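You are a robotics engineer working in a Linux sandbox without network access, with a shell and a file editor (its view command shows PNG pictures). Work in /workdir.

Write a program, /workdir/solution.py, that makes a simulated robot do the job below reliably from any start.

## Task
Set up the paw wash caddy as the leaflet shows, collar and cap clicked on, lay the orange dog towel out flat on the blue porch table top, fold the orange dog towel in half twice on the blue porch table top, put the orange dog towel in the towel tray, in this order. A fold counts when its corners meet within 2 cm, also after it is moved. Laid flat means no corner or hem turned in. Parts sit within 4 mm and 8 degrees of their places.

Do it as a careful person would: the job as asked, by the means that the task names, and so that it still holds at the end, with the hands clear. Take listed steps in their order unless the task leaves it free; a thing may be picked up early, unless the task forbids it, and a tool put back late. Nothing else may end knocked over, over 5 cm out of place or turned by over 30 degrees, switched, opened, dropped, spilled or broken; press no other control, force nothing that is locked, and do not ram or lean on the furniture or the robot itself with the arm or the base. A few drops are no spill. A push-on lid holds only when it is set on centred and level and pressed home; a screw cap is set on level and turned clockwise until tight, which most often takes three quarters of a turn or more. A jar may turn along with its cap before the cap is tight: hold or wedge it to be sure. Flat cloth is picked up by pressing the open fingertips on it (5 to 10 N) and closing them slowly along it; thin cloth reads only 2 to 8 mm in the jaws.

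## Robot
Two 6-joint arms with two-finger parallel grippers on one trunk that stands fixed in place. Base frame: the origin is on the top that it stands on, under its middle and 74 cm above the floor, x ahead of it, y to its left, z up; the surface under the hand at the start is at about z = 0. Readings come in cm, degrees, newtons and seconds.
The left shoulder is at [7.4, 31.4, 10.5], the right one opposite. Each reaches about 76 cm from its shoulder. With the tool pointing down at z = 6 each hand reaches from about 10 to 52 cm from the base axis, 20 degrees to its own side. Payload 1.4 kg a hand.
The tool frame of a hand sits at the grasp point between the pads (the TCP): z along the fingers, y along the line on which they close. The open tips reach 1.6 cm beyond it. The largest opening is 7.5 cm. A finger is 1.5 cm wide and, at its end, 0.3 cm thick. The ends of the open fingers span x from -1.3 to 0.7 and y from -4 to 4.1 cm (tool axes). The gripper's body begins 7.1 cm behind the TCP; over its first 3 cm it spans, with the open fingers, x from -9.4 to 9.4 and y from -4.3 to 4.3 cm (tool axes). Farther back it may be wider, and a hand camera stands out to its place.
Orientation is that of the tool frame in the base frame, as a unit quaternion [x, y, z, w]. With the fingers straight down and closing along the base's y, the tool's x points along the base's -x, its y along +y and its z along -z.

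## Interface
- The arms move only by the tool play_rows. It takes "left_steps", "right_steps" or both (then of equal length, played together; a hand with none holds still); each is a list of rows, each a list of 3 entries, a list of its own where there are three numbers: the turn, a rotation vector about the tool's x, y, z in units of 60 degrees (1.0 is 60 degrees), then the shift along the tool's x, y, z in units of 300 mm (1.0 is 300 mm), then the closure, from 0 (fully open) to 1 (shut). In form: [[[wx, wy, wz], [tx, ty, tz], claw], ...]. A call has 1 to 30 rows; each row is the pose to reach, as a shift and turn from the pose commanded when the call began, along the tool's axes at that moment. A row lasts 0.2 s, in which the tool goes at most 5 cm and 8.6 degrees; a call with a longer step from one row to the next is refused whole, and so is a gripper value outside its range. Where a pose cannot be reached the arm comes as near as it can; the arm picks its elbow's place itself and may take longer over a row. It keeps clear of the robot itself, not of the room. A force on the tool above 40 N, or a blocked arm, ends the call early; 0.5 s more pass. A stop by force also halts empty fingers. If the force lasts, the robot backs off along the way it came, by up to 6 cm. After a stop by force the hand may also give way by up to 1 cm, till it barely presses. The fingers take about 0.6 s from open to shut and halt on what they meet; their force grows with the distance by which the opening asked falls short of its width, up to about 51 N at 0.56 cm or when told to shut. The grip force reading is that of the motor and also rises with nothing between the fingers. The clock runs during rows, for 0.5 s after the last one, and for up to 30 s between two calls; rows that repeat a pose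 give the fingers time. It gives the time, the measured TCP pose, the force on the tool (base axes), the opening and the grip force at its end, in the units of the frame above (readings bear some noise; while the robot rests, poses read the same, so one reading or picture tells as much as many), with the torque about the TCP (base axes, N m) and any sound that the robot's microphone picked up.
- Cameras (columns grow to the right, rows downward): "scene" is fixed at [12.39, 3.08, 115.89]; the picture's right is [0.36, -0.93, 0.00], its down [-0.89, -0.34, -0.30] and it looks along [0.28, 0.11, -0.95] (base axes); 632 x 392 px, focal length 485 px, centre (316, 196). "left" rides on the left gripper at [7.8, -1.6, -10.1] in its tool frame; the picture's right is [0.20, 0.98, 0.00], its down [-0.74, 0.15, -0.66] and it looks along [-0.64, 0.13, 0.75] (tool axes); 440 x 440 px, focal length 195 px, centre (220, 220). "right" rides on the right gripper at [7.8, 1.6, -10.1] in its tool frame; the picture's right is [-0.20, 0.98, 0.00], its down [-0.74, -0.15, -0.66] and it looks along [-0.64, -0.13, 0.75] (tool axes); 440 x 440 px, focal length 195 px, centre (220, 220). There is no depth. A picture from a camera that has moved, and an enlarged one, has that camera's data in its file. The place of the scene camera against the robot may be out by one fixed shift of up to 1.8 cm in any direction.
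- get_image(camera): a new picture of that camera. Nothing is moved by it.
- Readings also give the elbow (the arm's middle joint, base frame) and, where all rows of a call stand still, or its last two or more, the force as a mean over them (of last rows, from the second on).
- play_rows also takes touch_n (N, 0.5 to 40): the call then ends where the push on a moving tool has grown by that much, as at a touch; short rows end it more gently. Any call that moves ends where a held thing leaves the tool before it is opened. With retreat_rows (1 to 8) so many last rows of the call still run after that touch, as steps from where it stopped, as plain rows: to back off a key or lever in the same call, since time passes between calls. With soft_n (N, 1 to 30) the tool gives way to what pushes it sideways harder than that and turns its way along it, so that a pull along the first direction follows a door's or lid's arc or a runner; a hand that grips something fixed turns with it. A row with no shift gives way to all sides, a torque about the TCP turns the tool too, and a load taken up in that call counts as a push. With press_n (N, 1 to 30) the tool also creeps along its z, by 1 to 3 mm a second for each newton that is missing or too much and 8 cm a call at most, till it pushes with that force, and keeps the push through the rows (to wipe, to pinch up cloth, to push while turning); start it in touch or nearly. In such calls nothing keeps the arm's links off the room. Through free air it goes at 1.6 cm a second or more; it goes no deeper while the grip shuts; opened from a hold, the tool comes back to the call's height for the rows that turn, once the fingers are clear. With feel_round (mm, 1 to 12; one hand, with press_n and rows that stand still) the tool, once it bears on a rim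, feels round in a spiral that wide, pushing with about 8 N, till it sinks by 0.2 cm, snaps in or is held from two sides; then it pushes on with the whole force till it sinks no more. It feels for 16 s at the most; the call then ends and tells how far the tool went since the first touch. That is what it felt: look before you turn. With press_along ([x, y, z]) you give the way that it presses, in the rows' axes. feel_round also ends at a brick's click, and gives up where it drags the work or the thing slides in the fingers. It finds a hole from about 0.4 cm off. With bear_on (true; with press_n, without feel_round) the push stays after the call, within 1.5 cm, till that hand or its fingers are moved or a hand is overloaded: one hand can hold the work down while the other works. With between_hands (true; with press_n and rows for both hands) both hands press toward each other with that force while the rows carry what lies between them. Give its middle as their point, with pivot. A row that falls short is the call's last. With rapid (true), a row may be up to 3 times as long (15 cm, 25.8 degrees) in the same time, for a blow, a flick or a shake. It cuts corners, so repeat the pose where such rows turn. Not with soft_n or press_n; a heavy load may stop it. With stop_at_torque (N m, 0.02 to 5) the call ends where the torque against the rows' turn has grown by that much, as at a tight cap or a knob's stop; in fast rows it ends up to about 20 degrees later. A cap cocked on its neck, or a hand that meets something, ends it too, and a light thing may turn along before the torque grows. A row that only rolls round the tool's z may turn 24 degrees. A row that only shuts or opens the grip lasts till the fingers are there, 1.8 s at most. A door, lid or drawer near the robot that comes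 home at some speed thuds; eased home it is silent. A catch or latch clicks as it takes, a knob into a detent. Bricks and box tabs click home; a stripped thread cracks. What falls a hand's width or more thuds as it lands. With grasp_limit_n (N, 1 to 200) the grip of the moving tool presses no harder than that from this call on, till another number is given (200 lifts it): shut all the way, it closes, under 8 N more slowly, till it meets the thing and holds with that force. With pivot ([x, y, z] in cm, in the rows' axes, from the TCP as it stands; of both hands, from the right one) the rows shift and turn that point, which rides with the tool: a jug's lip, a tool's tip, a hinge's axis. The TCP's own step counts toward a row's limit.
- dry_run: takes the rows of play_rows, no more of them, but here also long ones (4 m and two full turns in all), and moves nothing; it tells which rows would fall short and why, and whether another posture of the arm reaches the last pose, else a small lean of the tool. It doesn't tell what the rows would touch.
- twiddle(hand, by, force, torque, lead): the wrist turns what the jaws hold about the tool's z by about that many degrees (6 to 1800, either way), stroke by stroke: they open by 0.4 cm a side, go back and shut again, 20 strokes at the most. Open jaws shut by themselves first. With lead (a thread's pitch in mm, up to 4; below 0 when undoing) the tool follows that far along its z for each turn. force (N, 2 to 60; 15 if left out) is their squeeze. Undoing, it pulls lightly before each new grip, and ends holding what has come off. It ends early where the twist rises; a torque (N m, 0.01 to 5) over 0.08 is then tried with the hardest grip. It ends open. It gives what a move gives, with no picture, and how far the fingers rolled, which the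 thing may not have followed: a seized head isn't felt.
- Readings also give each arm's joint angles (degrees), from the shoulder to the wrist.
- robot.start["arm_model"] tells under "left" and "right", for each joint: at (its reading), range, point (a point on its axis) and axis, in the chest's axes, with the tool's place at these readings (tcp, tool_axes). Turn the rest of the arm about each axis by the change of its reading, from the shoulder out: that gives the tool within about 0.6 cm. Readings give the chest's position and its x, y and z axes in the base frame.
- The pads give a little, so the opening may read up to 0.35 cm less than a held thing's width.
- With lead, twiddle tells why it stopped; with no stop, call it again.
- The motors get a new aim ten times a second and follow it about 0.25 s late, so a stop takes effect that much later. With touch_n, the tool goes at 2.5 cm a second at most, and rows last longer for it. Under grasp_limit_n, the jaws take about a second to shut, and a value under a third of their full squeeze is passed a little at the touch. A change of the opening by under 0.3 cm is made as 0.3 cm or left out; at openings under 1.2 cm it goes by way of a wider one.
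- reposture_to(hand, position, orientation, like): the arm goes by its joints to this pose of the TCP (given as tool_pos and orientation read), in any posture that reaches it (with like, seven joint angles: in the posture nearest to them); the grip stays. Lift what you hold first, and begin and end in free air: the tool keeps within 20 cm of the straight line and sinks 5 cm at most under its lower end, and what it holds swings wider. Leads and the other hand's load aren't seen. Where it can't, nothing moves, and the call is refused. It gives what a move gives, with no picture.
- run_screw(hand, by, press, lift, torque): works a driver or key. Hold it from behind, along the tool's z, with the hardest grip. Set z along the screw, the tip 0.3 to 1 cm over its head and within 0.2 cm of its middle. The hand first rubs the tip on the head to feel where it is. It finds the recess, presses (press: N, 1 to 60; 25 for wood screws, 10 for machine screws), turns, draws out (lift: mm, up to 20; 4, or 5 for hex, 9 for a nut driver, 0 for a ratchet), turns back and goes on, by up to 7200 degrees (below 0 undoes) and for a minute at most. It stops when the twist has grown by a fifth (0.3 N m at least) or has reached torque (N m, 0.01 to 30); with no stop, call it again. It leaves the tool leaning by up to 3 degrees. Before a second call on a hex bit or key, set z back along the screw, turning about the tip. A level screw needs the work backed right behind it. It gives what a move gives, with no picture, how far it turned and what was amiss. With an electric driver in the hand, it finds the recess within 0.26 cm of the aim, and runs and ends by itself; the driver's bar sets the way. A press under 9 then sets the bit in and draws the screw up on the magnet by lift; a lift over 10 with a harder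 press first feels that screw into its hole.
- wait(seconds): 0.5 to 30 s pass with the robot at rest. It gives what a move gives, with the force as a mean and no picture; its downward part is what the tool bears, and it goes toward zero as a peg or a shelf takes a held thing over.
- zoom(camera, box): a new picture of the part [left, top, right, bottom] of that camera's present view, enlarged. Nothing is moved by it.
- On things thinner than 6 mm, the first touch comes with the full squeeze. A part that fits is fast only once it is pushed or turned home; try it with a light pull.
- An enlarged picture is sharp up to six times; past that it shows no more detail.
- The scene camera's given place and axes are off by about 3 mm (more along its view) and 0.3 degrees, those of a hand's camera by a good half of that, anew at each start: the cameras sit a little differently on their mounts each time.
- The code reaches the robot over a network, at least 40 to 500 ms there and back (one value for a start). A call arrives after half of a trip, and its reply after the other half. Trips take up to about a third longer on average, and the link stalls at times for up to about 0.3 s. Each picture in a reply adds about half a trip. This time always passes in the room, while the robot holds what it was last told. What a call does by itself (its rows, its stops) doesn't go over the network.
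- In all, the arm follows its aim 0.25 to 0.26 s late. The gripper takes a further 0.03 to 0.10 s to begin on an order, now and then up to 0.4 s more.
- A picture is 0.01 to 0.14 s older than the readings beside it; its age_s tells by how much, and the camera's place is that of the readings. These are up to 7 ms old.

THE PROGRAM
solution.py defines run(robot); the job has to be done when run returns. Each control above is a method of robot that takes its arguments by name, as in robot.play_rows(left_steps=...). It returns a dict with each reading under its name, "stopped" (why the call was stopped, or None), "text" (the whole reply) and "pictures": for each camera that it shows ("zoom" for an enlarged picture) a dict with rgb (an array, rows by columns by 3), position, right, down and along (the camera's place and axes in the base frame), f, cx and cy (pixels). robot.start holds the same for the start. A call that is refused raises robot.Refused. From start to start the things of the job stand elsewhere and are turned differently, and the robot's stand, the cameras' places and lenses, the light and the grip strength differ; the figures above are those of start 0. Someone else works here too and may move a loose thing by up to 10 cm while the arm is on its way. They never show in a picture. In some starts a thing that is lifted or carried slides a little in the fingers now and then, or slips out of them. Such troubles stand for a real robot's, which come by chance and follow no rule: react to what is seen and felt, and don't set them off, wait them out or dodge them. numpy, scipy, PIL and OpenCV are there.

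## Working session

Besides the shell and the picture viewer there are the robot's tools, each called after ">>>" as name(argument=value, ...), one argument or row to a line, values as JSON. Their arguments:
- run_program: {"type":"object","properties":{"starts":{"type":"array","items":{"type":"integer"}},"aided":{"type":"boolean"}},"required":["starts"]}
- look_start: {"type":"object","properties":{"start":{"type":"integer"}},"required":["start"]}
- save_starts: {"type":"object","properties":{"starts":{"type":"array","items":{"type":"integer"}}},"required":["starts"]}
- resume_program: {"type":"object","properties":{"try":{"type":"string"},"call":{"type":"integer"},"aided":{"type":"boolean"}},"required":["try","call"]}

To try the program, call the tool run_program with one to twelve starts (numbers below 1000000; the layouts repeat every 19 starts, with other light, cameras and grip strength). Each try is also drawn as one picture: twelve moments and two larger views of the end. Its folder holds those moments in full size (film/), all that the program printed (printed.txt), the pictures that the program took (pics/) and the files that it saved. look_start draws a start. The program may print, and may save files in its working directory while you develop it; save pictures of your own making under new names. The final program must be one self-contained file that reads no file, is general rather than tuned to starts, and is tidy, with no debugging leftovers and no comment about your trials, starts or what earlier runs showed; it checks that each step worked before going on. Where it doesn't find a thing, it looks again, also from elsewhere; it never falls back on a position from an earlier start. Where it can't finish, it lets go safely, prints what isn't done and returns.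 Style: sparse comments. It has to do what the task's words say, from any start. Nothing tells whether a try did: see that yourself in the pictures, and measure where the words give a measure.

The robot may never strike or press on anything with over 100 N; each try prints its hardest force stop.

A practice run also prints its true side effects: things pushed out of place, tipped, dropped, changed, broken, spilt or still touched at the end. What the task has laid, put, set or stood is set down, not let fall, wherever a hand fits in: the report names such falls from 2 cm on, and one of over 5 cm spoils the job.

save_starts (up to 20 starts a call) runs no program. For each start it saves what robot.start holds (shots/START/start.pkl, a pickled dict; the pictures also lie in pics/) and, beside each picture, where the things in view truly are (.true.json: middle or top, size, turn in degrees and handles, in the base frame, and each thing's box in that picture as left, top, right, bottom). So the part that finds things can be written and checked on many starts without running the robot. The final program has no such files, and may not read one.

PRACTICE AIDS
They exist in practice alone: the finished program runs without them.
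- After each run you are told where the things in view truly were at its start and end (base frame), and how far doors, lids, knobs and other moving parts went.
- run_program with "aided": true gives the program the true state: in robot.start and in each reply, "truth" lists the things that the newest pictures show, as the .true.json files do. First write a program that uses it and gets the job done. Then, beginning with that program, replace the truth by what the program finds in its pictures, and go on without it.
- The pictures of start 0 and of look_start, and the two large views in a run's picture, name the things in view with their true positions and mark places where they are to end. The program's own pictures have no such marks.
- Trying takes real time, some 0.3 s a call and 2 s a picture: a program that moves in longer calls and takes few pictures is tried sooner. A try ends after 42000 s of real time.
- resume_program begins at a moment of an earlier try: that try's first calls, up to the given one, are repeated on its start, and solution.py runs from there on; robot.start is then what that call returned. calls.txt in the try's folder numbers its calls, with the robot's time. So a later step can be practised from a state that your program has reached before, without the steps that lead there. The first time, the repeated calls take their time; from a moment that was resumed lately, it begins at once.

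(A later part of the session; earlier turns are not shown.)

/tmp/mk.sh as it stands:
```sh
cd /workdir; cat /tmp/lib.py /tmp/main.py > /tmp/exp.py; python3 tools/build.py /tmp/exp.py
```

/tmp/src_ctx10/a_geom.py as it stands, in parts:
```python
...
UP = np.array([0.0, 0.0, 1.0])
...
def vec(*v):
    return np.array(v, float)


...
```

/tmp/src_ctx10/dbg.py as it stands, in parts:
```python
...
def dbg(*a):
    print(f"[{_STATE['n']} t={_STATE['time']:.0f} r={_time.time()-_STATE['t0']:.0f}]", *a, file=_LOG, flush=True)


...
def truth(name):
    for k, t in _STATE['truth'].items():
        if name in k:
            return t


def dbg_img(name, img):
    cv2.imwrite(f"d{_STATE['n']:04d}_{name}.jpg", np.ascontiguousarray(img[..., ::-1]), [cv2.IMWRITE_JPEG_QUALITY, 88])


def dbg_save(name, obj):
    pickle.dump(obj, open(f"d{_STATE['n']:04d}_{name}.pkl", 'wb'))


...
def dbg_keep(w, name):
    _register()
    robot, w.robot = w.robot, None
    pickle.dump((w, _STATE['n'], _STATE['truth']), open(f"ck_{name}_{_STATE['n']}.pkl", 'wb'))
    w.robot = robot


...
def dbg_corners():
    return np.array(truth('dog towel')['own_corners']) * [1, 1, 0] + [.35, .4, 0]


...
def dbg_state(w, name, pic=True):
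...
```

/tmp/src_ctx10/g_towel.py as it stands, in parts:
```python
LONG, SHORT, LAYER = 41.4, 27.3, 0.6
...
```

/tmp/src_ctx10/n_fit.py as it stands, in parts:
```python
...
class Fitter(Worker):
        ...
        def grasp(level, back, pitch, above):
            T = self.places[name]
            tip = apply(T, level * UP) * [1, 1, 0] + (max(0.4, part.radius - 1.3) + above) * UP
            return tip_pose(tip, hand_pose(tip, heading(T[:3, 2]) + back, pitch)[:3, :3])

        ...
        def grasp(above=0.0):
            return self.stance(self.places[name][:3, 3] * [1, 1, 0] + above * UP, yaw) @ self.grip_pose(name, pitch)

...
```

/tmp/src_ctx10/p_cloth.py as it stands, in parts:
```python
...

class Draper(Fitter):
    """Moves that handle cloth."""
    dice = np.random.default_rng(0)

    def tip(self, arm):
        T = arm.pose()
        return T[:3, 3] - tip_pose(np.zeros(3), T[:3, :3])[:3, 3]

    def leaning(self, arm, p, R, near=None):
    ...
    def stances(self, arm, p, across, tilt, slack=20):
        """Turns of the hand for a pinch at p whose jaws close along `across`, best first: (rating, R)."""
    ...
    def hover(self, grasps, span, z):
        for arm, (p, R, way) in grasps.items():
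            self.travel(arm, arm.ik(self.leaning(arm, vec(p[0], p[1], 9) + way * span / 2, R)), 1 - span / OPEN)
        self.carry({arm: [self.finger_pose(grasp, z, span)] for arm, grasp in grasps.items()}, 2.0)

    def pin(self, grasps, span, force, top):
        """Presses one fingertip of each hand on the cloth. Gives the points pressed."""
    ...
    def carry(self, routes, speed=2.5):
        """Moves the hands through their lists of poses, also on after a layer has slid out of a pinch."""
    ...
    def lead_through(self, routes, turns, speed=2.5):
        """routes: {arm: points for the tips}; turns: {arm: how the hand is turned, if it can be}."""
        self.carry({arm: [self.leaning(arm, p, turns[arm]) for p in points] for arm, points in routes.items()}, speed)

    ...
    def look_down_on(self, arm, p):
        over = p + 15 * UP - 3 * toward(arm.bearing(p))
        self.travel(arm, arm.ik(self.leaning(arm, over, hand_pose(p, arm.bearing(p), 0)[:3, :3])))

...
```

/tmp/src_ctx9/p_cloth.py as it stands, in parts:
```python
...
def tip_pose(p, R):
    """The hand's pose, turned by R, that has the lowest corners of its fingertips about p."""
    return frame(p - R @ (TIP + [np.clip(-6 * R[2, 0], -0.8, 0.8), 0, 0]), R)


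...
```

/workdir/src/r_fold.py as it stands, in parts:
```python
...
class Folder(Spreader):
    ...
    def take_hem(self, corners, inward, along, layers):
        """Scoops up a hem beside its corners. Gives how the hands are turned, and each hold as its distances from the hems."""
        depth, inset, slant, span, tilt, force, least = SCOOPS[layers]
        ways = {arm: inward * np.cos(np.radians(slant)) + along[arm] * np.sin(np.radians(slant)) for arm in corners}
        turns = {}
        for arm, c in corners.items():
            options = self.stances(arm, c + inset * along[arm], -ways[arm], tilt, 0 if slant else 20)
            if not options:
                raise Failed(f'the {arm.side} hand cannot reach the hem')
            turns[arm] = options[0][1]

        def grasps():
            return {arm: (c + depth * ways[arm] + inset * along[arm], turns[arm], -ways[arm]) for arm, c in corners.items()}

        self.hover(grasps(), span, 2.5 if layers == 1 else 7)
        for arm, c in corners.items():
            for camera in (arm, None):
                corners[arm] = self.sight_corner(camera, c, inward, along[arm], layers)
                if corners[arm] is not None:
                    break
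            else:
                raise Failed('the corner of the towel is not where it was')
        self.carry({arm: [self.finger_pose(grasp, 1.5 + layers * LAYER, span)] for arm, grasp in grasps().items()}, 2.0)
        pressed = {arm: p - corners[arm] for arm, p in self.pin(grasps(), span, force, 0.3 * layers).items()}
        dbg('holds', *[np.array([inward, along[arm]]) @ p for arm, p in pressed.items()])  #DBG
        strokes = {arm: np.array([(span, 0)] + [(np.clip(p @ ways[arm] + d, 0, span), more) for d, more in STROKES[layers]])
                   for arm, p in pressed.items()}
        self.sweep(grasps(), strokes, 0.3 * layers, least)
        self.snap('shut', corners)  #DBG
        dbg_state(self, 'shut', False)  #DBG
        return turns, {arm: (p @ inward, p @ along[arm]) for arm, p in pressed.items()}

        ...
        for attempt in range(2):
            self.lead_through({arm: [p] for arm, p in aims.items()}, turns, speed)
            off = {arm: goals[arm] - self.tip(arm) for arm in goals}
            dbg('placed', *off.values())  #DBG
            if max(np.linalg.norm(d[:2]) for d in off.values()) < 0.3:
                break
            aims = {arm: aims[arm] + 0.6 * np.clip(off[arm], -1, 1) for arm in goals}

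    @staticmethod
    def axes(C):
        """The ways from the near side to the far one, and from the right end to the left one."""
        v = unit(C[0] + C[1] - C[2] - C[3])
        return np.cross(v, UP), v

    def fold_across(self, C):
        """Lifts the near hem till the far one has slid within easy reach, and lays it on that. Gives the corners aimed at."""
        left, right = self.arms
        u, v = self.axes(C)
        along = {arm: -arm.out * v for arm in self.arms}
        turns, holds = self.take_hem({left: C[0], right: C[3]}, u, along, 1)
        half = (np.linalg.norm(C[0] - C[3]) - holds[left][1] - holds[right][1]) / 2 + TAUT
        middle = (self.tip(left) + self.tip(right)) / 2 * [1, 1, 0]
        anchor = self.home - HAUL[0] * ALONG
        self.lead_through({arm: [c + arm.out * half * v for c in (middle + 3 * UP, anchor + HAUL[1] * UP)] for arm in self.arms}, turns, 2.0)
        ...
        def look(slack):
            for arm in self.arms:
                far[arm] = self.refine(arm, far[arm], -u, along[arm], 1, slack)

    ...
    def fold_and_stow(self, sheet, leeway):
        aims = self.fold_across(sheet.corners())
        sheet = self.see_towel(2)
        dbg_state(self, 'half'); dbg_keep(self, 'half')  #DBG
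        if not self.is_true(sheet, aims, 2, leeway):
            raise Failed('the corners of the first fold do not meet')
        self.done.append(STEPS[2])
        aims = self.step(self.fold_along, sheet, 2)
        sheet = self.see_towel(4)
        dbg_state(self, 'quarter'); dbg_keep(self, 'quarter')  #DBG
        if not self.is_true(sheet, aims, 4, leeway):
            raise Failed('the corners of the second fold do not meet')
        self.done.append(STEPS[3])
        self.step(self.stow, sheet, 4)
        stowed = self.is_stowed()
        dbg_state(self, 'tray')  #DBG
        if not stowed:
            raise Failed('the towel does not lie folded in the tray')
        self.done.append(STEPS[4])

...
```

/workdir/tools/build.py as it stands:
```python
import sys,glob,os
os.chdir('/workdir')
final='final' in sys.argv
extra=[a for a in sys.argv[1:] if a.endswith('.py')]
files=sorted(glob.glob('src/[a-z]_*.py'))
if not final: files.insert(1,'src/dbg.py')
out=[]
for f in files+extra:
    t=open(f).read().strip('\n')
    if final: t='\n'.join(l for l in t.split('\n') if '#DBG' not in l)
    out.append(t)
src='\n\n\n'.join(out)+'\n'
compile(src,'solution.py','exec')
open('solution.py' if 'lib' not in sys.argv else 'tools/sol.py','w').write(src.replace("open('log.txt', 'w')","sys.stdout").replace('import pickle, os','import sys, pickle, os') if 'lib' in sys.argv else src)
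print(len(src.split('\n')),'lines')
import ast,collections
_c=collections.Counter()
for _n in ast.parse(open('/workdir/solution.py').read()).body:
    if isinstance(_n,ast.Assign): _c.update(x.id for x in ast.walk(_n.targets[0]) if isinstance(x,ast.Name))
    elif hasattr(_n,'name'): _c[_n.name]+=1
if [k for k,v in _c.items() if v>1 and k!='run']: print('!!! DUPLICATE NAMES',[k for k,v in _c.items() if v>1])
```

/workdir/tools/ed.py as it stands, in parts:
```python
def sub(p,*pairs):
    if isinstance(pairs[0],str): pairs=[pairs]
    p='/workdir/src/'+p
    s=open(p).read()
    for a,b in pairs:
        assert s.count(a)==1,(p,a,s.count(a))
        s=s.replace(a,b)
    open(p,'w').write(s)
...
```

```bash
cd /workdir && grep -E "resumed|TOWEL|A-B|true\?|holds|share|grip|a_eff|folded" runs/133_start109/log.txt | cut -c1-200; nproc; uptime
```

```text
[431 t=0 r=824] resumed 062_start109/ck_flat_431.pkl 0.0
[434 t=688 r=826] TOWEL flat [[27.2, 19.4, 0.5], [53.2, 17.9, 0.3], [52.8, -21.8, 0.3], [25.5, -22.1, 0.3]] top 1.3
[443 t=704 r=840] holds [2.27 3.19] [2.35 3.26]
[443 t=704 r=840] share 1
[443 t=704 r=840] share 1
[446 t=711 r=860] grip 0.25 0.25
[448 t=711 r=862] TOWEL shut [[27.0, 18.6, 2.3], [52.7, 18.5, 0.3], [51.4, -22.7, 0.3], [25.0, -21.7, 1.7]] top 2.3
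[464 t=726 r=901] TOWEL down [[38.2, 17.2, 2.3], [38.0, 18.7, 0.5], [37.3, -22.2, 0.3], [36.4, -22.6, 2.5]] top 2.5
[471 t=744 r=935] TOWEL half [[38.5, 17.7, 0.9], [37.5, 18.7, 0.4], [36.6, -22.3, 0.3], [36.5, -22.9, 1.7]] top 2.0
[471 t=744 r=935]    A-B [ 1. -1.] D-C [-0.1 -0.6]
[471 t=744 r=935] folded? [[25.3, 19.3], [38.8, 18.9], [37.1, -23.1], [23.3, -22.2]] [ 0.08 -0.13  0.57  0.2 ] 1.017 ledge 0.9
[471 t=744 r=935] true? 2 [ 1.17 -0.12] [ 0.9  -0.83] beyond 1.22 ledge 0.9
[477 t=753 r=946] holds [2.72 4.68]
[477 t=753 r=946] share 1
[479 t=758 r=965] grip 0.47
[480 t=758 r=966] TOWEL shut [[37.8, 17.6, 1.9], [36.6, 17.0, 1.1], [36.7, -21.9, 0.3], [36.6, -22.4, 1.8]] top 2.4
[482 t=762 r=985] TOWEL drag [[38.4, 40.2, 4.7], [37.0, 40.6, 3.9], [38.3, 0.9, 0.3], [38.2, 0.4, 1.8]] top 4.7
[482 t=762 r=985] a 2.7231852554220217 a_eff 1.3387989217903709 b 4.675049354451512 0.47
[489 t=774 r=1024] TOWEL down [[37.8, 1.5, 4.2], [36.1, 2.3, 4.3], [38.3, 0.9, 0.3], [38.2, 0.3, 1.8]] top 4.5
[496 t=784 r=1037] TOWEL quarter [[38.6, 0.3, 1.7], [37.7, 1.2, 2.2], [38.3, 0.9, 0.3], [38.4, 0.4, 1.1]] top 4.1
[496 t=784 r=1037]    A-B [ 0.9 -0.9] D-C [ 0.1 -0.5] B-C [-0.6  0.3] A-D [ 0.2 -0.1] max 1.27
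[496 t=784 r=1037] folded? [[25.3, 21.0], [39.3, 21.2], [38.8, 0.6], [24.8, 1.2]] [-0.82  0.32 -0.06  0.33] 1.039 ledge 1.7
[496 t=784 r=1037] true? 4 [-0.25 -0.15] beyond 0.29 ledge 1.65
    turns, holds = self.take_hem({arm: C[2]}, v, {arm: -u}, 4)
2
 11:02:43 up 23:36,  0 users,  load average: 0.06, 0.02, 0.00
```

```bash
cd /workdir && python3 - <<'E'
import sys; sys.path.insert(0,'tools')
from ed import *
sub('p_cloth.py',"""        self.carry({arm: [self.finger_pose(grasp, z, span)] for arm, grasp in grasps.items()}, 2.0)

    def pin(""","""        self.poise(grasps, span, z)

    def poise(self, grasps, span, z):
        self.lead_through({arm: [middle_of(grasp, z, span)] for arm, grasp in grasps.items()},
                          {arm: grasp[1] for arm, grasp in grasps.items()}, 2.0)

    def pin(""")
sub('p_cloth.py','''    @staticmethod
    def finger_pose(grasp, z, opening):
        """grasp: (point, turn, way). One fingertip is over that point; the other lies that way, not under the top."""
        p, R, way = grasp
        jaw = R[:, 1] * np.sign(R[:, 1] @ way) * opening
        return tip_pose(vec(p[0], p[1], max(z, -jaw[2])) + jaw / 2, R)

''','''    @staticmethod
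    def finger_pose(grasp, z, opening):
        return tip_pose(middle_of(grasp, z, opening), grasp[1])

''')
sub('p_cloth.py','''class Draper(Fitter):''','''def middle_of(grasp, z, opening):
    """The middle between the fingertips. grasp: (point, turn, way); one tip is over that point, the other lies that way."""
    p, R, way = grasp
    jaw = R[:, 1] * np.sign(R[:, 1] @ way) * opening
    return vec(p[0], p[1], max(z, -jaw[2])) + jaw / 2


class Draper(Fitter):''')
sub('r_fold.py',"        self.carry({arm: [self.finger_pose(grasp, 1.5 + layers * LAYER, span)] for arm, grasp in grasps().items()}, 2.0)\n","        self.poise(grasps(), span, 1.5 + layers * LAYER)\n")
sub('r_fold.py',"options = self.stances(arm, c + inset * along[arm], -ways[arm], tilt, 0 if slant else 20)","options = self.stances(arm, c + inset * along[arm] + (depth - span / 2) * ways[arm], -ways[arm], tilt, 0 if slant else 20)")
E
echo "x=1" > /tmp/queue.txt; sh /tmp/mk.sh; ls runs/133_start109/ck*
```

```text
2837 lines
runs/133_start109/ck_half_471.pkl
runs/133_start109/ck_quarter_496.pkl
```

```bash
cd /workdir && python3 - <<'E'
import sys; sys.path.insert(0,'tools')
from ed import *
sub('r_fold.py',"""        dbg_state(self, 'tray')  #DBG
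""","""        dbg_state(self, 'tray'); dbg_stack(self, 'tray')  #DBG
""")
sub('r_fold.py',"""dbg_state(self, 'quarter'); dbg_keep(self, 'quarter')  #DBG""","""dbg_state(self, 'quarter'); dbg_keep(self, 'quarter'); dbg_stack(self, 'quarter')  #DBG""")
open('src/dbg.py','a').write('''

def dbg_stack(w, name):
    if truth('dog towel'):
        c, arm = dbg_corners().mean(0), w.right
        try:
            w.look_down_on(arm, c)
            v = w.look(arm, c + UP, 6)
            dbg_img('stack_' + name, v.rgb)
            dbg_save('stack_' + name, (v.rgb, v.T, v.f, v.c, np.array(truth('dog towel')['own_corners'])))
        except Failed as why:
            dbg('no stack view', why)
''')
E
python3 tools/build.py && python3 tools/smoke.py 2>&1 | tail -5
```

```text
2712 lines
```

>>> run_program(
  starts=[112,113,114,115,116,117,118,119,120,121,122,123],
  aided=true,
)

```text
start 112: the program ran to its end; ended at 1040 s after 554 calls; force stops 0; side effects: none; picture: runs/134_start112/film.png
truly, at the start (base frame, cm): paw washer middle [47.3, 14.7, 4.1], turned -106.0 degrees; paw soap middle [22.6, 24.4, 5.0], turned -88.0 degrees; paw balm stick middle [27.7, 11.1, 3.8], turned -162.0 degrees; mud brush middle [29.0, 33.8, 3.5], turned -119.0 degrees; bristle liner middle [30.5, 26.0, 4.5], turned 25.0 degrees; splash collar middle [36.8, 48.6, 1.4], turned -166.0 degrees; balm cap middle [37.5, 13.2, 1.1], turned -142.0 degrees; orange dog towel middle [40.9, -4.5, 2.3], its own corners [[44.7, -7.5, 0.3], [53.1, 0.5, 0.3], [43.8, -4.0, 6.4], [29.0, -17.9, 0.8]], 24% lying open; blue porch table top top [57.5, 0.0, 0.0], turned -180.0 degrees; tray top [40.0, -35.0, 0.4], turned -90.0 degrees; towel tray middle [40.0, -35.0, 1.5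], turned -90.0 degrees; paw wash caddy middle [50.0, 29.5, 1.5], turned -90.0 degrees; leaflet middle [79.7, 24.8, 13.3], turned -100.0 degrees
truly, at the end (base frame, cm): paw washer middle [53.2, 32.8, 4.6], turned -81.0 degrees; paw soap middle [54.3, 25.2, 5.5], turned -130.0 degrees; paw balm stick middle [46.2, 25.2, 4.3], turned -129.0 degrees; mud brush middle [45.2, 32.6, 4.0], turned -145.0 degrees; bristle liner middle [53.1, 32.9, 5.4], turned 7.0 degrees; splash collar middle [53.2, 32.8, 8.9], turned 166.0 degrees; balm cap middle [46.2, 25.2, 7.5], turned -114.0 degrees; orange dog towel middle [40.6, -34.1, 2.1], its own corners [[31.2, -41.6, 1.6], [31.3, -40.5, 2.6], [46.6, -34.0, 1.2], [31.1, -41.8, 1.0]], 25% lying open; blue porch table top top [57.5, 0.0, 0.0], turned -180.0 degrees; tray top [40.0, -35.0, 0.4], turned -90.0 degrees; towel tray middle [40.0, -35.0, 1.5], turned -90.0 degrees; paw wash caddy middle [50.0, 29.5, 1.5], turned -90.0 degrees
Fitting the cap goes on after this: a part was moved
Done: setting up the caddy, laying the towel flat, the first fold, the second fold, putting the towel in the tray

start 113: the program ran to its end; ended at 1263 s after 692 calls; force stops 0; side effects: none; picture: runs/134_start113/film.png
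truly, at the start (base frame, cm): paw washer middle [35.3, 30.5, 4.1], turned 83.0 degrees; paw soap middle [47.7, 14.7, 5.0], turned 70.0 degrees; paw balm stick middle [26.7, 29.4, 3.8], turned -65.0 degrees; mud brush middle [46.9, 46.0, 3.5], turned 24.0 degrees; bristle liner middle [29.7, 8.1, 4.5], turned -111.0 degrees; splash collar middle [33.4, 39.4, 1.4], turned 160.0 degrees; balm cap middle [25.5, 42.9, 1.1], turned -122.0 degrees; orange dog towel middle [45.2, -5.7, 2.3], its own corners [[49.9, -9.0, 0.3], [58.1, -1.7, 0.3], [49.7, -7.5, 5.8], [30.0, -17.0, 0.5]], 26% lying open; blue porch table top top [57.5, 0.0, 0.0], turned -180.0 degrees; tray top [40.0, -35.0, 0.4], turned -90.0 degrees; towel tray middle [40.0, -35.0, 1.5], turned -90.0 degrees; paw wash caddy middle [50.0, 29.5, 1.5], turned -90.0 degrees
truly, at the end (base frame, cm): paw washer middle [53.2, 33.0, 4.6], turned 76.0 degrees; paw soap middle [54.3, 25.2, 5.5], turned 85.0 degrees; mud brush middle [45.3, 32.6, 4.0], turned 7.0 degrees; bristle liner middle [53.1, 32.9, 5.4], turned -67.0 degrees; splash collar middle [53.2, 33.0, 8.9], turned 145.0 degrees; balm cap middle [46.1, 25.0, 7.5], turned -173.0 degrees; orange dog towel middle [40.7, -33.1, 2.2], its own corners [[31.2, -32.0, 0.9], [31.9, -40.8, 1.0], [31.9, -40.6, 1.6], [32.1, -39.9, 2.6]], 22% lying open; blue porch table top top [57.5, 0.0, 0.0], turned -180.0 degrees; tray top [40.0, -35.0, 0.4], turned -90.0 degrees; towel tray middle [40.0, -35.0, 1.5], turned -90.0 degrees; paw wash caddy middle [50.1, 29.5, 1.5], turned -89.0 degrees
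Spreading the towel goes on after this: the fingers missed the towel
Folding the towel begins again after this: the towel does not lie folded in the tray
Spreading the towel goes on after this: the fingers missed the towel
Folding the towel begins again after this: the corners of the first fold do not meet
Done: setting up the caddy, laying the towel flat, the first fold, the second fold, putting the towel in the tray

start 114: the program ran to its end; ended at 1109 s after 594 calls; force stops 0; side effects: none; picture: runs/134_start114/film.png
truly, at the start (base frame, cm): paw washer middle [33.2, 16.3, 4.1], turned -171.0 degrees; paw soap middle [40.1, 14.3, 5.0], turned -91.0 degrees; paw balm stick middle [25.1, 26.0, 3.8], turned -87.0 degrees; mud brush middle [35.9, 61.5, 3.5], turned -83.0 degrees; bristle liner middle [35.2, 34.5, 4.5], turned 108.0 degrees; splash collar middle [41.6, 52.7, 1.4], turned 80.0 degrees; balm cap middle [37.3, 44.9, 1.1], turned -124.0 degrees; orange dog towel middle [43.2, -6.3, 2.2], its own corners [[46.9, -9.4, 0.3], [55.0, -4.7, 0.3], [47.7, -6.1, 3.4], [32.2, -20.8, 0.3]], 28% lying open; blue porch table top top [57.5, 0.0, 0.0], turned -180.0 degrees; tray top [40.0, -35.0, 0.4], turned -90.0 degrees; towel tray middle [40.0, -35.0, 1.5], turned -90.0 degrees; paw wash caddy middle [50.0, 29.5, 1.5], turned -90.0 degrees
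truly, at the end (base frame, cm): paw washer middle [53.1, 32.7, 4.6], turned -139.0 degrees; paw soap middle [54.1, 25.2, 5.5], turned -73.0 degrees; paw balm stick middle [46.0, 25.0, 4.3], turned -118.0 degrees; mud brush middle [45.3, 32.8, 4.0], turned -126.0 degrees; bristle liner middle [53.3, 32.7, 5.4], turned 104.0 degrees; splash collar middle [53.1, 32.7, 8.9], turned 52.0 degrees; balm cap middle [46.0, 25.0, 7.5], turned -156.0 degrees; orange dog towel middle [41.3, -36.3, 1.5], its own corners [[29.7, -40.3, 2.1], [31.7, -40.6, 3.1], [31.3, -41.8, 0.9], [30.3, -41.5, 1.2]], 27% lying open; blue porch table top top [57.5, 0.0, 0.0], turned -180.0 degrees; tray top [40.0, -35.0, 0.4], turned -90.0 degrees; towel tray middle [40.0, -35.0, 1.5], turned -90.0 degrees; paw wash caddy middle [50.0, 29.5, 1.5], turned -90.0 degrees
Spreading the towel goes on after this: the fingers missed the towel
Folding the towel goes on after this: the fingers missed the towel
Done: setting up the caddy, laying the towel flat, the first fold, the second fold, putting the towel in the tray

start 115: the program ran to its end; ended at 23 s after 13 calls; force stops 0; side effects: none; picture: runs/134_start115/film.png
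truly, at the start (base frame, cm): paw washer middle [35.4, 25.7, 4.1], turned -41.0 degrees; paw soap middle [37.3, 17.8, 5.0], turned -82.0 degrees; paw balm stick middle [24.9, 28.3, 3.8], turned 156.0 degrees; mud brush middle [42.4, 42.4, 3.5], turned 105.0 degrees; bristle liner middle [32.1, 35.5, 4.5], turned -106.0 degrees; splash collar middle [28.6, 49.1, 1.4], turned -148.0 degrees; balm cap middle [42.7, 52.8, 1.1], turned -133.0 degrees; orange dog towel middle [42.1, -5.3, 2.3], its own corners [[46.0, -7.9, 0.3], [51.5, 2.0, 0.3], [47.5, -4.9, 6.5], [37.0, -19.8, 0.5]], 25% lying open; blue porch table top top [57.5, 0.0, 0.0], turned -180.0 degrees; tray top [40.0, -35.0, 0.4], turned -90.0 degrees; towel tray middle [40.0, -35.0, 1.5], turned -90.0 degrees; paw wash caddy middle [50.0, 29.5, 1.5], turned -90.0 degrees
truly, at the end (base frame, cm): paw washer middle [35.4, 25.7, 4.1], turned -41.0 degrees; paw soap middle [37.3, 17.8, 5.0], turned -82.0 degrees; paw balm stick middle [24.9, 28.3, 3.8], turned 156.0 degrees; mud brush middle [42.4, 42.4, 3.5], turned 105.0 degrees; bristle liner middle [32.1, 35.5, 4.5], turned -106.0 degrees; splash collar middle [28.6, 49.1, 1.4], turned -148.0 degrees; balm cap middle [42.7, 52.8, 1.1], turned -133.0 degrees; orange dog towel middle [42.1, -5.3, 2.3], its own corners [[46.0, -7.9, 0.3], [51.5, 2.0, 0.3], [47.5, -4.9, 6.5], [37.0, -19.8, 0.5]], 25% lying open; paw wash caddy middle [50.0, 29.5, 1.5], turned -90.0 degrees
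Stopped: the caddy was not found
Not done: setting up the caddy, laying the towel flat, the first fold, the second fold, putting the towel in the tray

start 116: the program ran to its end; ended at 213 s after 105 calls; force stops 0; side effects: pw cup on the floor; picture: runs/134_start116/film.png
truly, at the start (base frame, cm): paw washer middle [25.9, 12.1, 4.1], turned 2.0 degrees; paw soap middle [31.5, 32.7, 5.0], turned 131.0 degrees; paw balm stick middle [37.3, 16.5, 3.8], turned 30.0 degrees; mud brush middle [45.9, 17.1, 3.5], turned 145.0 degrees; bristle liner middle [24.3, 31.6, 4.5], turned 85.0 degrees; splash collar middle [53.5, 45.2, 1.4], turned 125.0 degrees; balm cap middle [40.5, 58.3, 1.1], turned -74.0 degrees; orange dog towel middle [39.3, -4.0, 2.3], its own corners [[42.2, -6.6, 0.4], [51.3, -1.4, 0.3], [44.8, -5.9, 2.0], [25.8, -17.2, 1.2]], 27% lying open; blue porch table top top [57.5, 0.0, 0.0], turned -180.0 degrees; tray top [40.0, -35.0, 0.4], turned -90.0 degrees; towel tray middle [40.0, -35.0, 1.5], turned -90.0 degrees; paw wash caddy middle [50.0, 29.5, 1.5], turned -90.0 degrees
truly, at the end (base frame, cm): paw soap middle [31.5, 32.7, 5.0], turned 131.0 degrees; paw balm stick middle [37.3, 16.5, 3.8], turned 30.0 degrees; mud brush middle [45.9, 17.1, 3.5], turned 145.0 degrees; bristle liner middle [24.3, 31.6, 4.5], turned 85.0 degrees; splash collar middle [53.5, 45.2, 1.4], turned 125.0 degrees; balm cap middle [40.5, 58.3, 1.1], turned -74.0 degrees; orange dog towel middle [39.3, -4.0, 2.3], its own corners [[42.2, -6.6, 0.4], [51.3, -1.4, 0.3], [44.8, -5.9, 2.0], [25.8, -17.2, 1.2]], 27% lying open; blue porch table top top [57.5, 0.0, 0.0], turned -180.0 degrees; tray top [40.0, -35.0, 0.4], turned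 -90.0 degrees; towel tray middle [40.0, -35.0, 1.5], turned -90.0 degrees
Fitting the washer goes on after this: the left hand was stopped on its way: stopped in row 6 (left hand): the held thing left the tool; the commanded pose is now the measured one
Stopped: not found: washer
Not done: setting up the caddy, laying the towel flat, the first fold, the second fold, putting the towel in the tray

start 117: the program ran to its end; ended at 1665 s after 822 calls; force stops 0; side effects: none; picture: runs/134_start117/film.png
truly, at the start (base frame, cm): paw washer middle [35.2, 34.6, 4.1], turned 52.0 degrees; paw soap middle [30.8, 25.4, 5.0], turned -177.0 degrees; paw balm stick middle [34.9, 18.6, 3.8], turned -42.0 degrees; mud brush middle [26.9, 38.0, 3.5], turned 85.0 degrees; bristle liner middle [37.3, 10.0, 4.5], turned -123.0 degrees; splash collar middle [43.3, 43.8, 1.4], turned 8.0 degrees; balm cap middle [27.6, 30.7, 1.1], turned -114.0 degrees; orange dog towel middle [45.0, -1.4, 2.2], its own corners [[47.9, -4.6, 0.3], [57.4, 1.2, 0.3], [49.7, -1.9, 4.3], [31.8, -15.3, 1.2]], 28% lying open; blue porch table top top [57.5, 0.0, 0.0], turned -180.0 degrees; tray top [40.0, -35.0, 0.4], turned -90.0 degrees; towel tray middle [40.0, -35.0, 1.5], turned -90.0 degrees; paw wash caddy middle [50.0, 29.5, 1.5], turned -90.0 degrees; leaflet middle [74.1, 29.0, 13.3], turned -87.0 degrees
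truly, at the end (base frame, cm): paw washer middle [53.1, 32.8, 4.6], turned 47.0 degrees; paw soap middle [54.1, 25.2, 5.5], turned 178.0 degrees; paw balm stick middle [46.1, 25.0, 4.3], turned -27.0 degrees; mud brush middle [45.2, 32.8, 4.0], turned 38.0 degrees; bristle liner middle [53.2, 32.8, 5.4], turned -87.0 degrees; splash collar middle [53.1, 32.8, 8.9], turned -10.0 degrees; balm cap middle [46.1, 25.0, 7.5], turned -143.0 degrees; orange dog towel middle [42.2, -35.6, 1.6], its own corners [[31.1, -40.0, 2.2], [33.1, -39.8, 2.8], [32.1, -41.0, 0.9], [31.3, -40.7, 1.7]], 27% lying open; blue porch table top top [57.5, 0.0, 0.0], turned -180.0 degrees; tray top [40.0, -35.0, 0.4], turned -90.0 degrees; towel tray middle [40.0, -35.0, 1.5], turned -90.0 degrees; paw wash caddy middle [50.0, 29.5, 1.5], turned -90.0 degrees; leaflet middle [74.1, 29.0, 13.3], turned -87.0 degrees
Spreading the towel goes on after this: the fingers missed the towel
Spreading the towel goes on after this: the fingers missed the towel
Spreading the towel goes on after this: the fingers missed the towel
Folding the towel begins again after this: the corners of the second fold do not meet
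Spreading the towel goes on after this: the fingers missed the towel
Spreading the towel goes on after this: the towel slipped out of the fingers
Spreading the towel goes on after this: the fingers missed the towel
Spreading the towel goes on after this: the fingers missed the towel
Done: setting up the caddy, laying the towel flat, the first fold, the second fold, putting the towel in the tray

start 118: the program ran to its end; ended at 2723 s after 1354 calls; force stops 1, the hardest at 111 N; side effects: none; picture: runs/134_start118/film.png
truly, at the start (base frame, cm): paw washer middle [32.0, 25.2, 4.1], turned -89.0 degrees; paw soap middle [32.0, 7.6, 5.0], turned -179.0 degrees; paw balm stick middle [43.2, 9.4, 3.8], turned -41.0 degrees; mud brush middle [32.2, 38.1, 3.5], turned -168.0 degrees; bristle liner middle [34.8, 32.0, 4.5], turned 176.0 degrees; splash collar middle [45.3, 48.6, 1.4], turned -81.0 degrees; balm cap middle [38.2, 41.3, 1.1], turned 52.0 degrees; orange dog towel middle [47.0, 2.2, 2.3], its own corners [[51.4, -0.2, 0.3], [57.6, 9.7, 0.3], [50.7, 2.9, 4.2], [37.4, -12.6, 2.9]], 27% lying open; blue porch table top top [57.5, 0.0, 0.0], turned -180.0 degrees; tray top [40.0, -35.0, 0.4], turned -90.0 degrees; towel tray middle [40.0, -35.0, 1.5], turned -90.0 degrees; paw wash caddy middle [50.0, 29.5, 1.5], turned -90.0 degrees; leaflet middle [72.4, 21.9, 13.3], turned -89.0 degrees
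truly, at the end (base frame, cm): paw washer middle [53.1, 32.8, 4.6], turned -127.0 degrees; paw soap middle [53.8, 25.1, 5.5], turned -147.0 degrees; paw balm stick middle [46.1, 25.2, 4.3], turned 51.0 degrees; mud brush middle [45.3, 32.9, 4.0], turned 178.0 degrees; bristle liner middle [53.0, 32.8, 5.4], turned 174.0 degrees; splash collar middle [53.1, 32.8, 8.9], turned -103.0 degrees; balm cap middle [46.1, 25.2, 7.5], turned 26.0 degrees; orange dog towel middle [42.5, -37.0, 1.6], its own corners [[31.4, -41.5, 2.2], [33.0, -42.2, 3.2], [32.3, -43.3, 1.0], [32.3, -42.8, 2.1]], 27% lying open; blue porch table top top [57.5, 0.0, 0.0], turned -180.0 degrees; tray top [39.8, -37.4, 0.4], turned -91.0 degrees; towel tray middle [39.8, -37.4, 1.5], turned -91.0 degrees; paw wash caddy middle [50.0, 29.5, 1.5], turned -90.0 degrees
Folding the towel begins again after this: the corners of the first fold do not meet
Spreading the towel goes on after this: the fingers missed the towel
Spreading the towel goes on after this: the fingers missed the towel
Spreading the towel goes on after this: the fingers missed the towel
Folding the towel begins again after this: the corners of the first fold do not meet
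Folding the towel begins again after this: the towel does not lie folded in the tray
Spreading the towel goes on after this: the fingers missed the towel
Spreading the towel goes on after this: the fingers missed the towel
Spreading the towel goes on after this: the fingers missed the towel
Spreading the towel goes on after this: the fingers missed the towel
Spreading the towel goes on after this: the fingers missed the towel
Spreading the towel goes on after this: the fingers missed the towel
Folding the towel begins again after this: the corners of the first fold do not meet
Spreading the towel goes on after this: the fingers missed the towel
Folding the towel begins again after this: the towel does not lie folded in the tray
Done: setting up the caddy, laying the towel flat, the first fold, the second fold, putting the towel in the tray

start 119: the program ran to its end; ended at 753 s after 479 calls; force stops 0; side effects: none; picture: runs/134_start119/film.png
truly, at the start (base frame, cm): paw washer middle [45.1, 16.4, 4.1], turned 170.0 degrees; paw soap middle [25.8, 9.4, 5.0], turned -90.0 degrees; paw balm stick middle [34.1, 25.6, 3.8], turned -173.0 degrees; mud brush middle [22.5, 56.5, 3.5], turned 172.0 degrees; bristle liner middle [36.5, 13.9, 4.5], turned 174.0 degrees; splash collar middle [41.2, 45.6, 1.4], turned -108.0 degrees; balm cap middle [27.9, 33.3, 1.1], turned 99.0 degrees; orange dog towel middle [41.3, 0.7, 2.2], its own corners [[44.5, -2.1, 0.6], [53.6, 2.4, 0.3], [45.4, -0.1, 3.0], [29.4, -13.2, 1.2]], 28% lying open; blue porch table top top [52.5, 0.0, 0.0], turned -180.0 degrees; tray top [35.0, -35.0, 0.4], turned -90.0 degrees; paw wash caddy middle [45.0, 29.5, 1.5], turned -90.0 degrees; towel tray middle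 [35.0, -35.0, 1.5], turned -90.0 degrees; leaflet middle [69.8, 22.8, 13.3], turned -75.0 degrees
truly, at the end (base frame, cm): paw washer middle [48.1, 32.9, 4.6], turned -167.0 degrees; paw soap middle [48.9, 25.4, 5.5], turned -49.0 degrees; paw balm stick middle [40.9, 25.1, 4.3], turned 177.0 degrees; mud brush middle [40.3, 32.9, 4.0], turned 115.0 degrees; bristle liner middle [48.0, 32.9, 5.4], turned -153.0 degrees; splash collar middle [48.1, 32.9, 8.9], turned -130.0 degrees; balm cap middle [40.9, 25.1, 7.5], turned 62.0 degrees; orange dog towel middle [36.3, -34.4, 2.0], its own corners [[25.6, -41.6, 1.4], [26.2, -41.5, 2.3], [27.9, -33.9, 0.7], [27.5, -41.4, 0.7]], 26% lying open; blue porch table top top [52.5, 0.0, 0.0], turned -180.0 degrees; tray top [35.0, -35.0, 0.4], turned -90.0 degrees; towel tray middle [35.0, -35.0, 1.5], turned -90.0 degrees; paw wash caddy middle [45.0, 29.5, 1.5], turned -90.0 degrees
Spreading the towel goes on after this: the fingers missed the towel
Spreading the towel goes on after this: the fingers missed the towel
Folding the towel goes on after this: the fingers missed the towel
Done: setting up the caddy, laying the towel flat, the first fold, the second fold, putting the towel in the tray

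start 120: the program ran to its end; ended at 1864 s after 803 calls; force stops 0; side effects: none; picture: runs/134_start120/film.png
truly, at the start (base frame, cm): paw washer middle [28.8, 6.8, 4.1], turned 82.0 degrees; paw soap middle [32.3, 22.9, 5.0], turned -176.0 degrees; paw balm stick middle [28.1, 36.0, 3.8], turned -41.0 degrees; mud brush middle [37.9, 56.8, 3.5], turned 138.0 degrees; bristle liner middle [44.8, 17.1, 4.5], turned 93.0 degrees; splash collar middle [31.0, 44.6, 1.4], turned -93.0 degrees; balm cap middle [44.1, 45.2, 1.1], turned 156.0 degrees; orange dog towel middle [43.7, -0.2, 2.2], its own corners [[48.7, -1.5, 0.3], [53.8, 6.9, 0.3], [49.3, 1.4, 2.0], [39.4, -17.4, 0.4]], 28% lying open; blue porch table top top [57.5, 0.0, 0.0], turned -180.0 degrees; tray top [40.0, -35.0, 0.4], turned -90.0 degrees; towel tray middle [40.0, -35.0, 1.5], turned -90.0 degrees; paw wash caddy middle [50.0, 29.5, 1.5], turned -90.0 degrees
truly, at the end (base frame, cm): paw washer middle [53.2, 32.9, 4.6], turned 144.0 degrees; paw soap middle [54.1, 25.2, 5.5], turned -166.0 degrees; paw balm stick middle [46.1, 25.1, 4.3], turned -82.0 degrees; mud brush middle [45.3, 32.6, 4.0], turned 102.0 degrees; bristle liner middle [53.1, 32.9, 5.4], turned 106.0 degrees; splash collar middle [53.2, 32.9, 8.9], turned -119.0 degrees; balm cap middle [46.1, 25.1, 7.5], turned 128.0 degrees; orange dog towel middle [41.2, -34.3, 1.6], its own corners [[31.9, -38.3, 3.6], [31.2, -39.8, 2.1], [31.3, -41.0, 1.8], [31.3, -40.4, 0.7]], 27% lying open; blue porch table top top [57.5, 0.0, 0.0], turned -180.0 degrees; tray top [40.0, -35.0, 0.4], turned -90.0 degrees; towel tray middle [40.0, -35.0, 1.5], turned -90.0 degrees; paw wash caddy middle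 [50.0, 29.5, 1.5], turned -90.0 degrees
Fitting the washer goes on after this: a part was moved
Spreading the towel goes on after this: the fingers missed the towel
Spreading the towel goes on after this: the fingers missed the towel
Spreading the towel goes on after this: the towel slipped out of the fingers
Spreading the towel goes on after this: the towel slipped out of the fingers
Spreading the towel goes on after this: the fingers missed the towel
Done: setting up the caddy, laying the towel flat, the first fold, the second fold, putting the towel in the tray

start 121: the program ran to its end; ended at 1275 s after 654 calls; force stops 0; side effects: none; picture: runs/134_start121/film.png
truly, at the start (base frame, cm): paw washer middle [37.5, 13.5, 4.1], turned -61.0 degrees; paw soap middle [29.3, 29.3, 5.0], turned -107.0 degrees; paw balm stick middle [23.2, 35.7, 3.8], turned -153.0 degrees; mud brush middle [51.0, 46.2, 3.5], turned 173.0 degrees; bristle liner middle [29.8, 17.1, 4.5], turned -91.0 degrees; splash collar middle [29.0, 43.2, 1.4], turned 119.0 degrees; balm cap middle [36.3, 27.1, 1.1], turned 67.0 degrees; orange dog towel middle [39.3, 2.3, 2.3], its own corners [[41.1, -0.6, 0.3], [51.2, 4.8, 0.3], [43.4, 2.4, 4.2], [28.6, -11.6, 1.8]], 26% lying open; blue porch table top top [57.5, 0.0, 0.0], turned -180.0 degrees; tray top [40.0, -35.0, 0.4], turned -90.0 degrees; towel tray middle [40.0, -35.0, 1.5], turned -90.0 degrees; paw wash caddy middle [50.0, 29.5, 1.5], turned -90.0 degrees
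truly, at the end (base frame, cm): paw washer middle [53.3, 32.6, 4.6], turned -1.0 degrees; paw soap middle [54.3, 25.0, 5.5], turned -130.0 degrees; paw balm stick middle [46.1, 25.0, 4.3], turned 141.0 degrees; mud brush middle [45.3, 32.6, 4.0], turned 157.0 degrees; bristle liner middle [53.3, 32.6, 5.4], turned -58.0 degrees; splash collar middle [53.3, 32.6, 8.9], turned 104.0 degrees; balm cap middle [46.1, 25.0, 7.5], turned 66.0 degrees; orange dog towel middle [41.2, -34.3, 2.0], its own corners [[30.5, -41.4, 1.7], [32.0, -40.4, 2.6], [47.4, -32.7, 1.2], [31.2, -40.6, 0.7]], 26% lying open; blue porch table top top [57.5, 0.0, 0.0], turned -180.0 degrees; tray top [40.0, -35.0, 0.4], turned -90.0 degrees; towel tray middle [40.0, -35.0, 1.5], turned -90.0 degrees; paw wash caddy middle [50.1, 29.5, 1.5], turned -90.0 degrees
Spreading the towel goes on after this: the fingers missed the towel
Spreading the towel goes on after this: the fingers missed the towel
Done: setting up the caddy, laying the towel flat, the first fold, the second fold, putting the towel in the tray

start 122: the program ran to its end; ended at 1400 s after 744 calls; force stops 0; side effects: none; picture: runs/134_start122/film.png
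truly, at the start (base frame, cm): paw washer middle [29.6, 36.6, 4.1], turned 116.0 degrees; paw soap middle [26.7, 13.5, 5.0], turned -80.0 degrees; paw balm stick middle [53.1, 17.7, 3.8], turned 39.0 degrees; mud brush middle [54.9, 43.9, 3.5], turned 88.0 degrees; bristle liner middle [32.2, 25.1, 4.5], turned 146.0 degrees; splash collar middle [46.8, 47.0, 1.4], turned -30.0 degrees; balm cap middle [34.8, 51.2, 1.1], turned 0.0 degrees; orange dog towel middle [40.7, -4.8, 2.3], its own corners [[45.6, -6.3, 0.3], [50.5, 3.1, 0.3], [45.6, -3.2, 4.6], [35.5, -21.3, 1.9]], 26% lying open; blue porch table top top [57.5, 0.0, 0.0], turned -180.0 degrees; tray top [40.0, -35.0, 0.4], turned -90.0 degrees; towel tray middle [40.0, -35.0, 1.5], turned -90.0 degrees; paw wash caddy middle [50.0, 29.5, 1.5], turned -90.0 degrees
truly, at the end (base frame, cm): paw washer middle [53.1, 32.8, 4.6], turned 98.0 degrees; paw soap middle [54.0, 25.2, 5.5], turned -46.0 degrees; paw balm stick middle [45.9, 25.1, 4.3], turned 32.0 degrees; mud brush middle [45.4, 32.8, 4.0], turned 75.0 degrees; bristle liner middle [53.2, 32.9, 5.4], turned 163.0 degrees; splash collar middle [53.1, 32.8, 8.9], turned -29.0 degrees; balm cap middle [45.9, 25.1, 7.5], turned -44.0 degrees; orange dog towel middle [41.5, -34.6, 1.6], its own corners [[31.0, -39.9, 2.1], [32.8, -39.7, 3.3], [32.0, -41.3, 1.3], [31.8, -41.1, 1.9]], 27% lying open; blue porch table top top [57.5, 0.0, 0.0], turned -180.0 degrees; tray top [41.0, -35.8, 0.4], turned -90.0 degrees; towel tray middle [41.0, -35.8, 1.5], turned -90.0 degrees; paw wash caddy middle [50.0, 29.5, 1.5], turned -90.0 degrees
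Spreading the towel goes on after this: the fingers missed the towel
Spreading the towel goes on after this: the towel slipped out of the fingers
Spreading the towel goes on after this: the towel slipped out of the fingers
Spreading the towel goes on after this: the fingers missed the towel
Spreading the towel goes on after this: the fingers missed the towel
Spreading the towel goes on after this: the fingers missed the towel
Done: setting up the caddy, laying the towel flat, the first fold, the second fold, putting the towel in the tray

start 123: the program ran to its end; ended at 2015 s after 1022 calls; force stops 0; side effects: none; picture: runs/134_start123/film.png
truly, at the start (base frame, cm): paw washer middle [26.9, 17.6, 4.1], turned 14.0 degrees; paw soap middle [30.8, 28.3, 5.0], turned -26.0 degrees; paw balm stick middle [27.2, 35.5, 3.8], turned -86.0 degrees; mud brush middle [35.9, 49.8, 3.5], turned 65.0 degrees; bristle liner middle [33.9, 37.1, 4.5], turned 29.0 degrees; splash collar middle [41.3, 14.7, 1.4], turned -109.0 degrees; balm cap middle [36.0, 55.3, 1.1], turned 32.0 degrees; orange dog towel middle [45.0, -5.2, 2.2], its own corners [[49.2, -7.7, 0.3], [55.3, 0.5, 0.3], [50.0, -4.5, 4.6], [37.1, -21.6, 1.5]], 28% lying open; blue porch table top top [57.5, 0.0, 0.0], turned -180.0 degrees; tray top [40.0, -35.0, 0.4], turned -90.0 degrees; towel tray middle [40.0, -35.0, 1.5], turned -90.0 degrees; paw wash caddy middle [50.0, 29.5, 1.5], turned -90.0 degrees
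truly, at the end (base frame, cm): paw washer middle [53.1, 32.6, 4.6], turned 35.0 degrees; paw soap middle [54.2, 25.3, 5.5], turned -47.0 degrees; paw balm stick middle [46.2, 25.0, 4.3], turned -127.0 degrees; mud brush middle [45.5, 32.7, 4.0], turned 35.0 degrees; bristle liner middle [53.1, 32.6, 5.4], turned 9.0 degrees; splash collar middle [53.1, 32.6, 8.9], turned -82.0 degrees; balm cap middle [46.2, 25.0, 7.5], turned -15.0 degrees; orange dog towel middle [41.6, -35.0, 1.6], its own corners [[30.8, -40.0, 2.1], [32.6, -40.1, 2.9], [32.2, -41.4, 1.0], [31.1, -40.6, 1.6]], 27% lying open; blue porch table top top [57.5, 0.0, 0.0], turned -180.0 degrees; tray top [40.0, -35.0, 0.4], turned -90.0 degrees; towel tray middle [40.0, -35.0, 1.5], turned -90.0 degrees; paw wash caddy middle [50.1, 29.5, 1.5], turned -90.0 degrees
Spreading the towel goes on after this: the fingers missed the towel
Folding the towel begins again after this: the towel does not lie folded in the tray
Folding the towel begins again after this: the corners of the second fold do not meet
Spreading the towel goes on after this: the fingers missed the towel
Spreading the towel goes on after this: the fingers missed the towel
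Done: setting up the caddy, laying the towel flat, the first fold, the second fold, putting the towel in the tray
```

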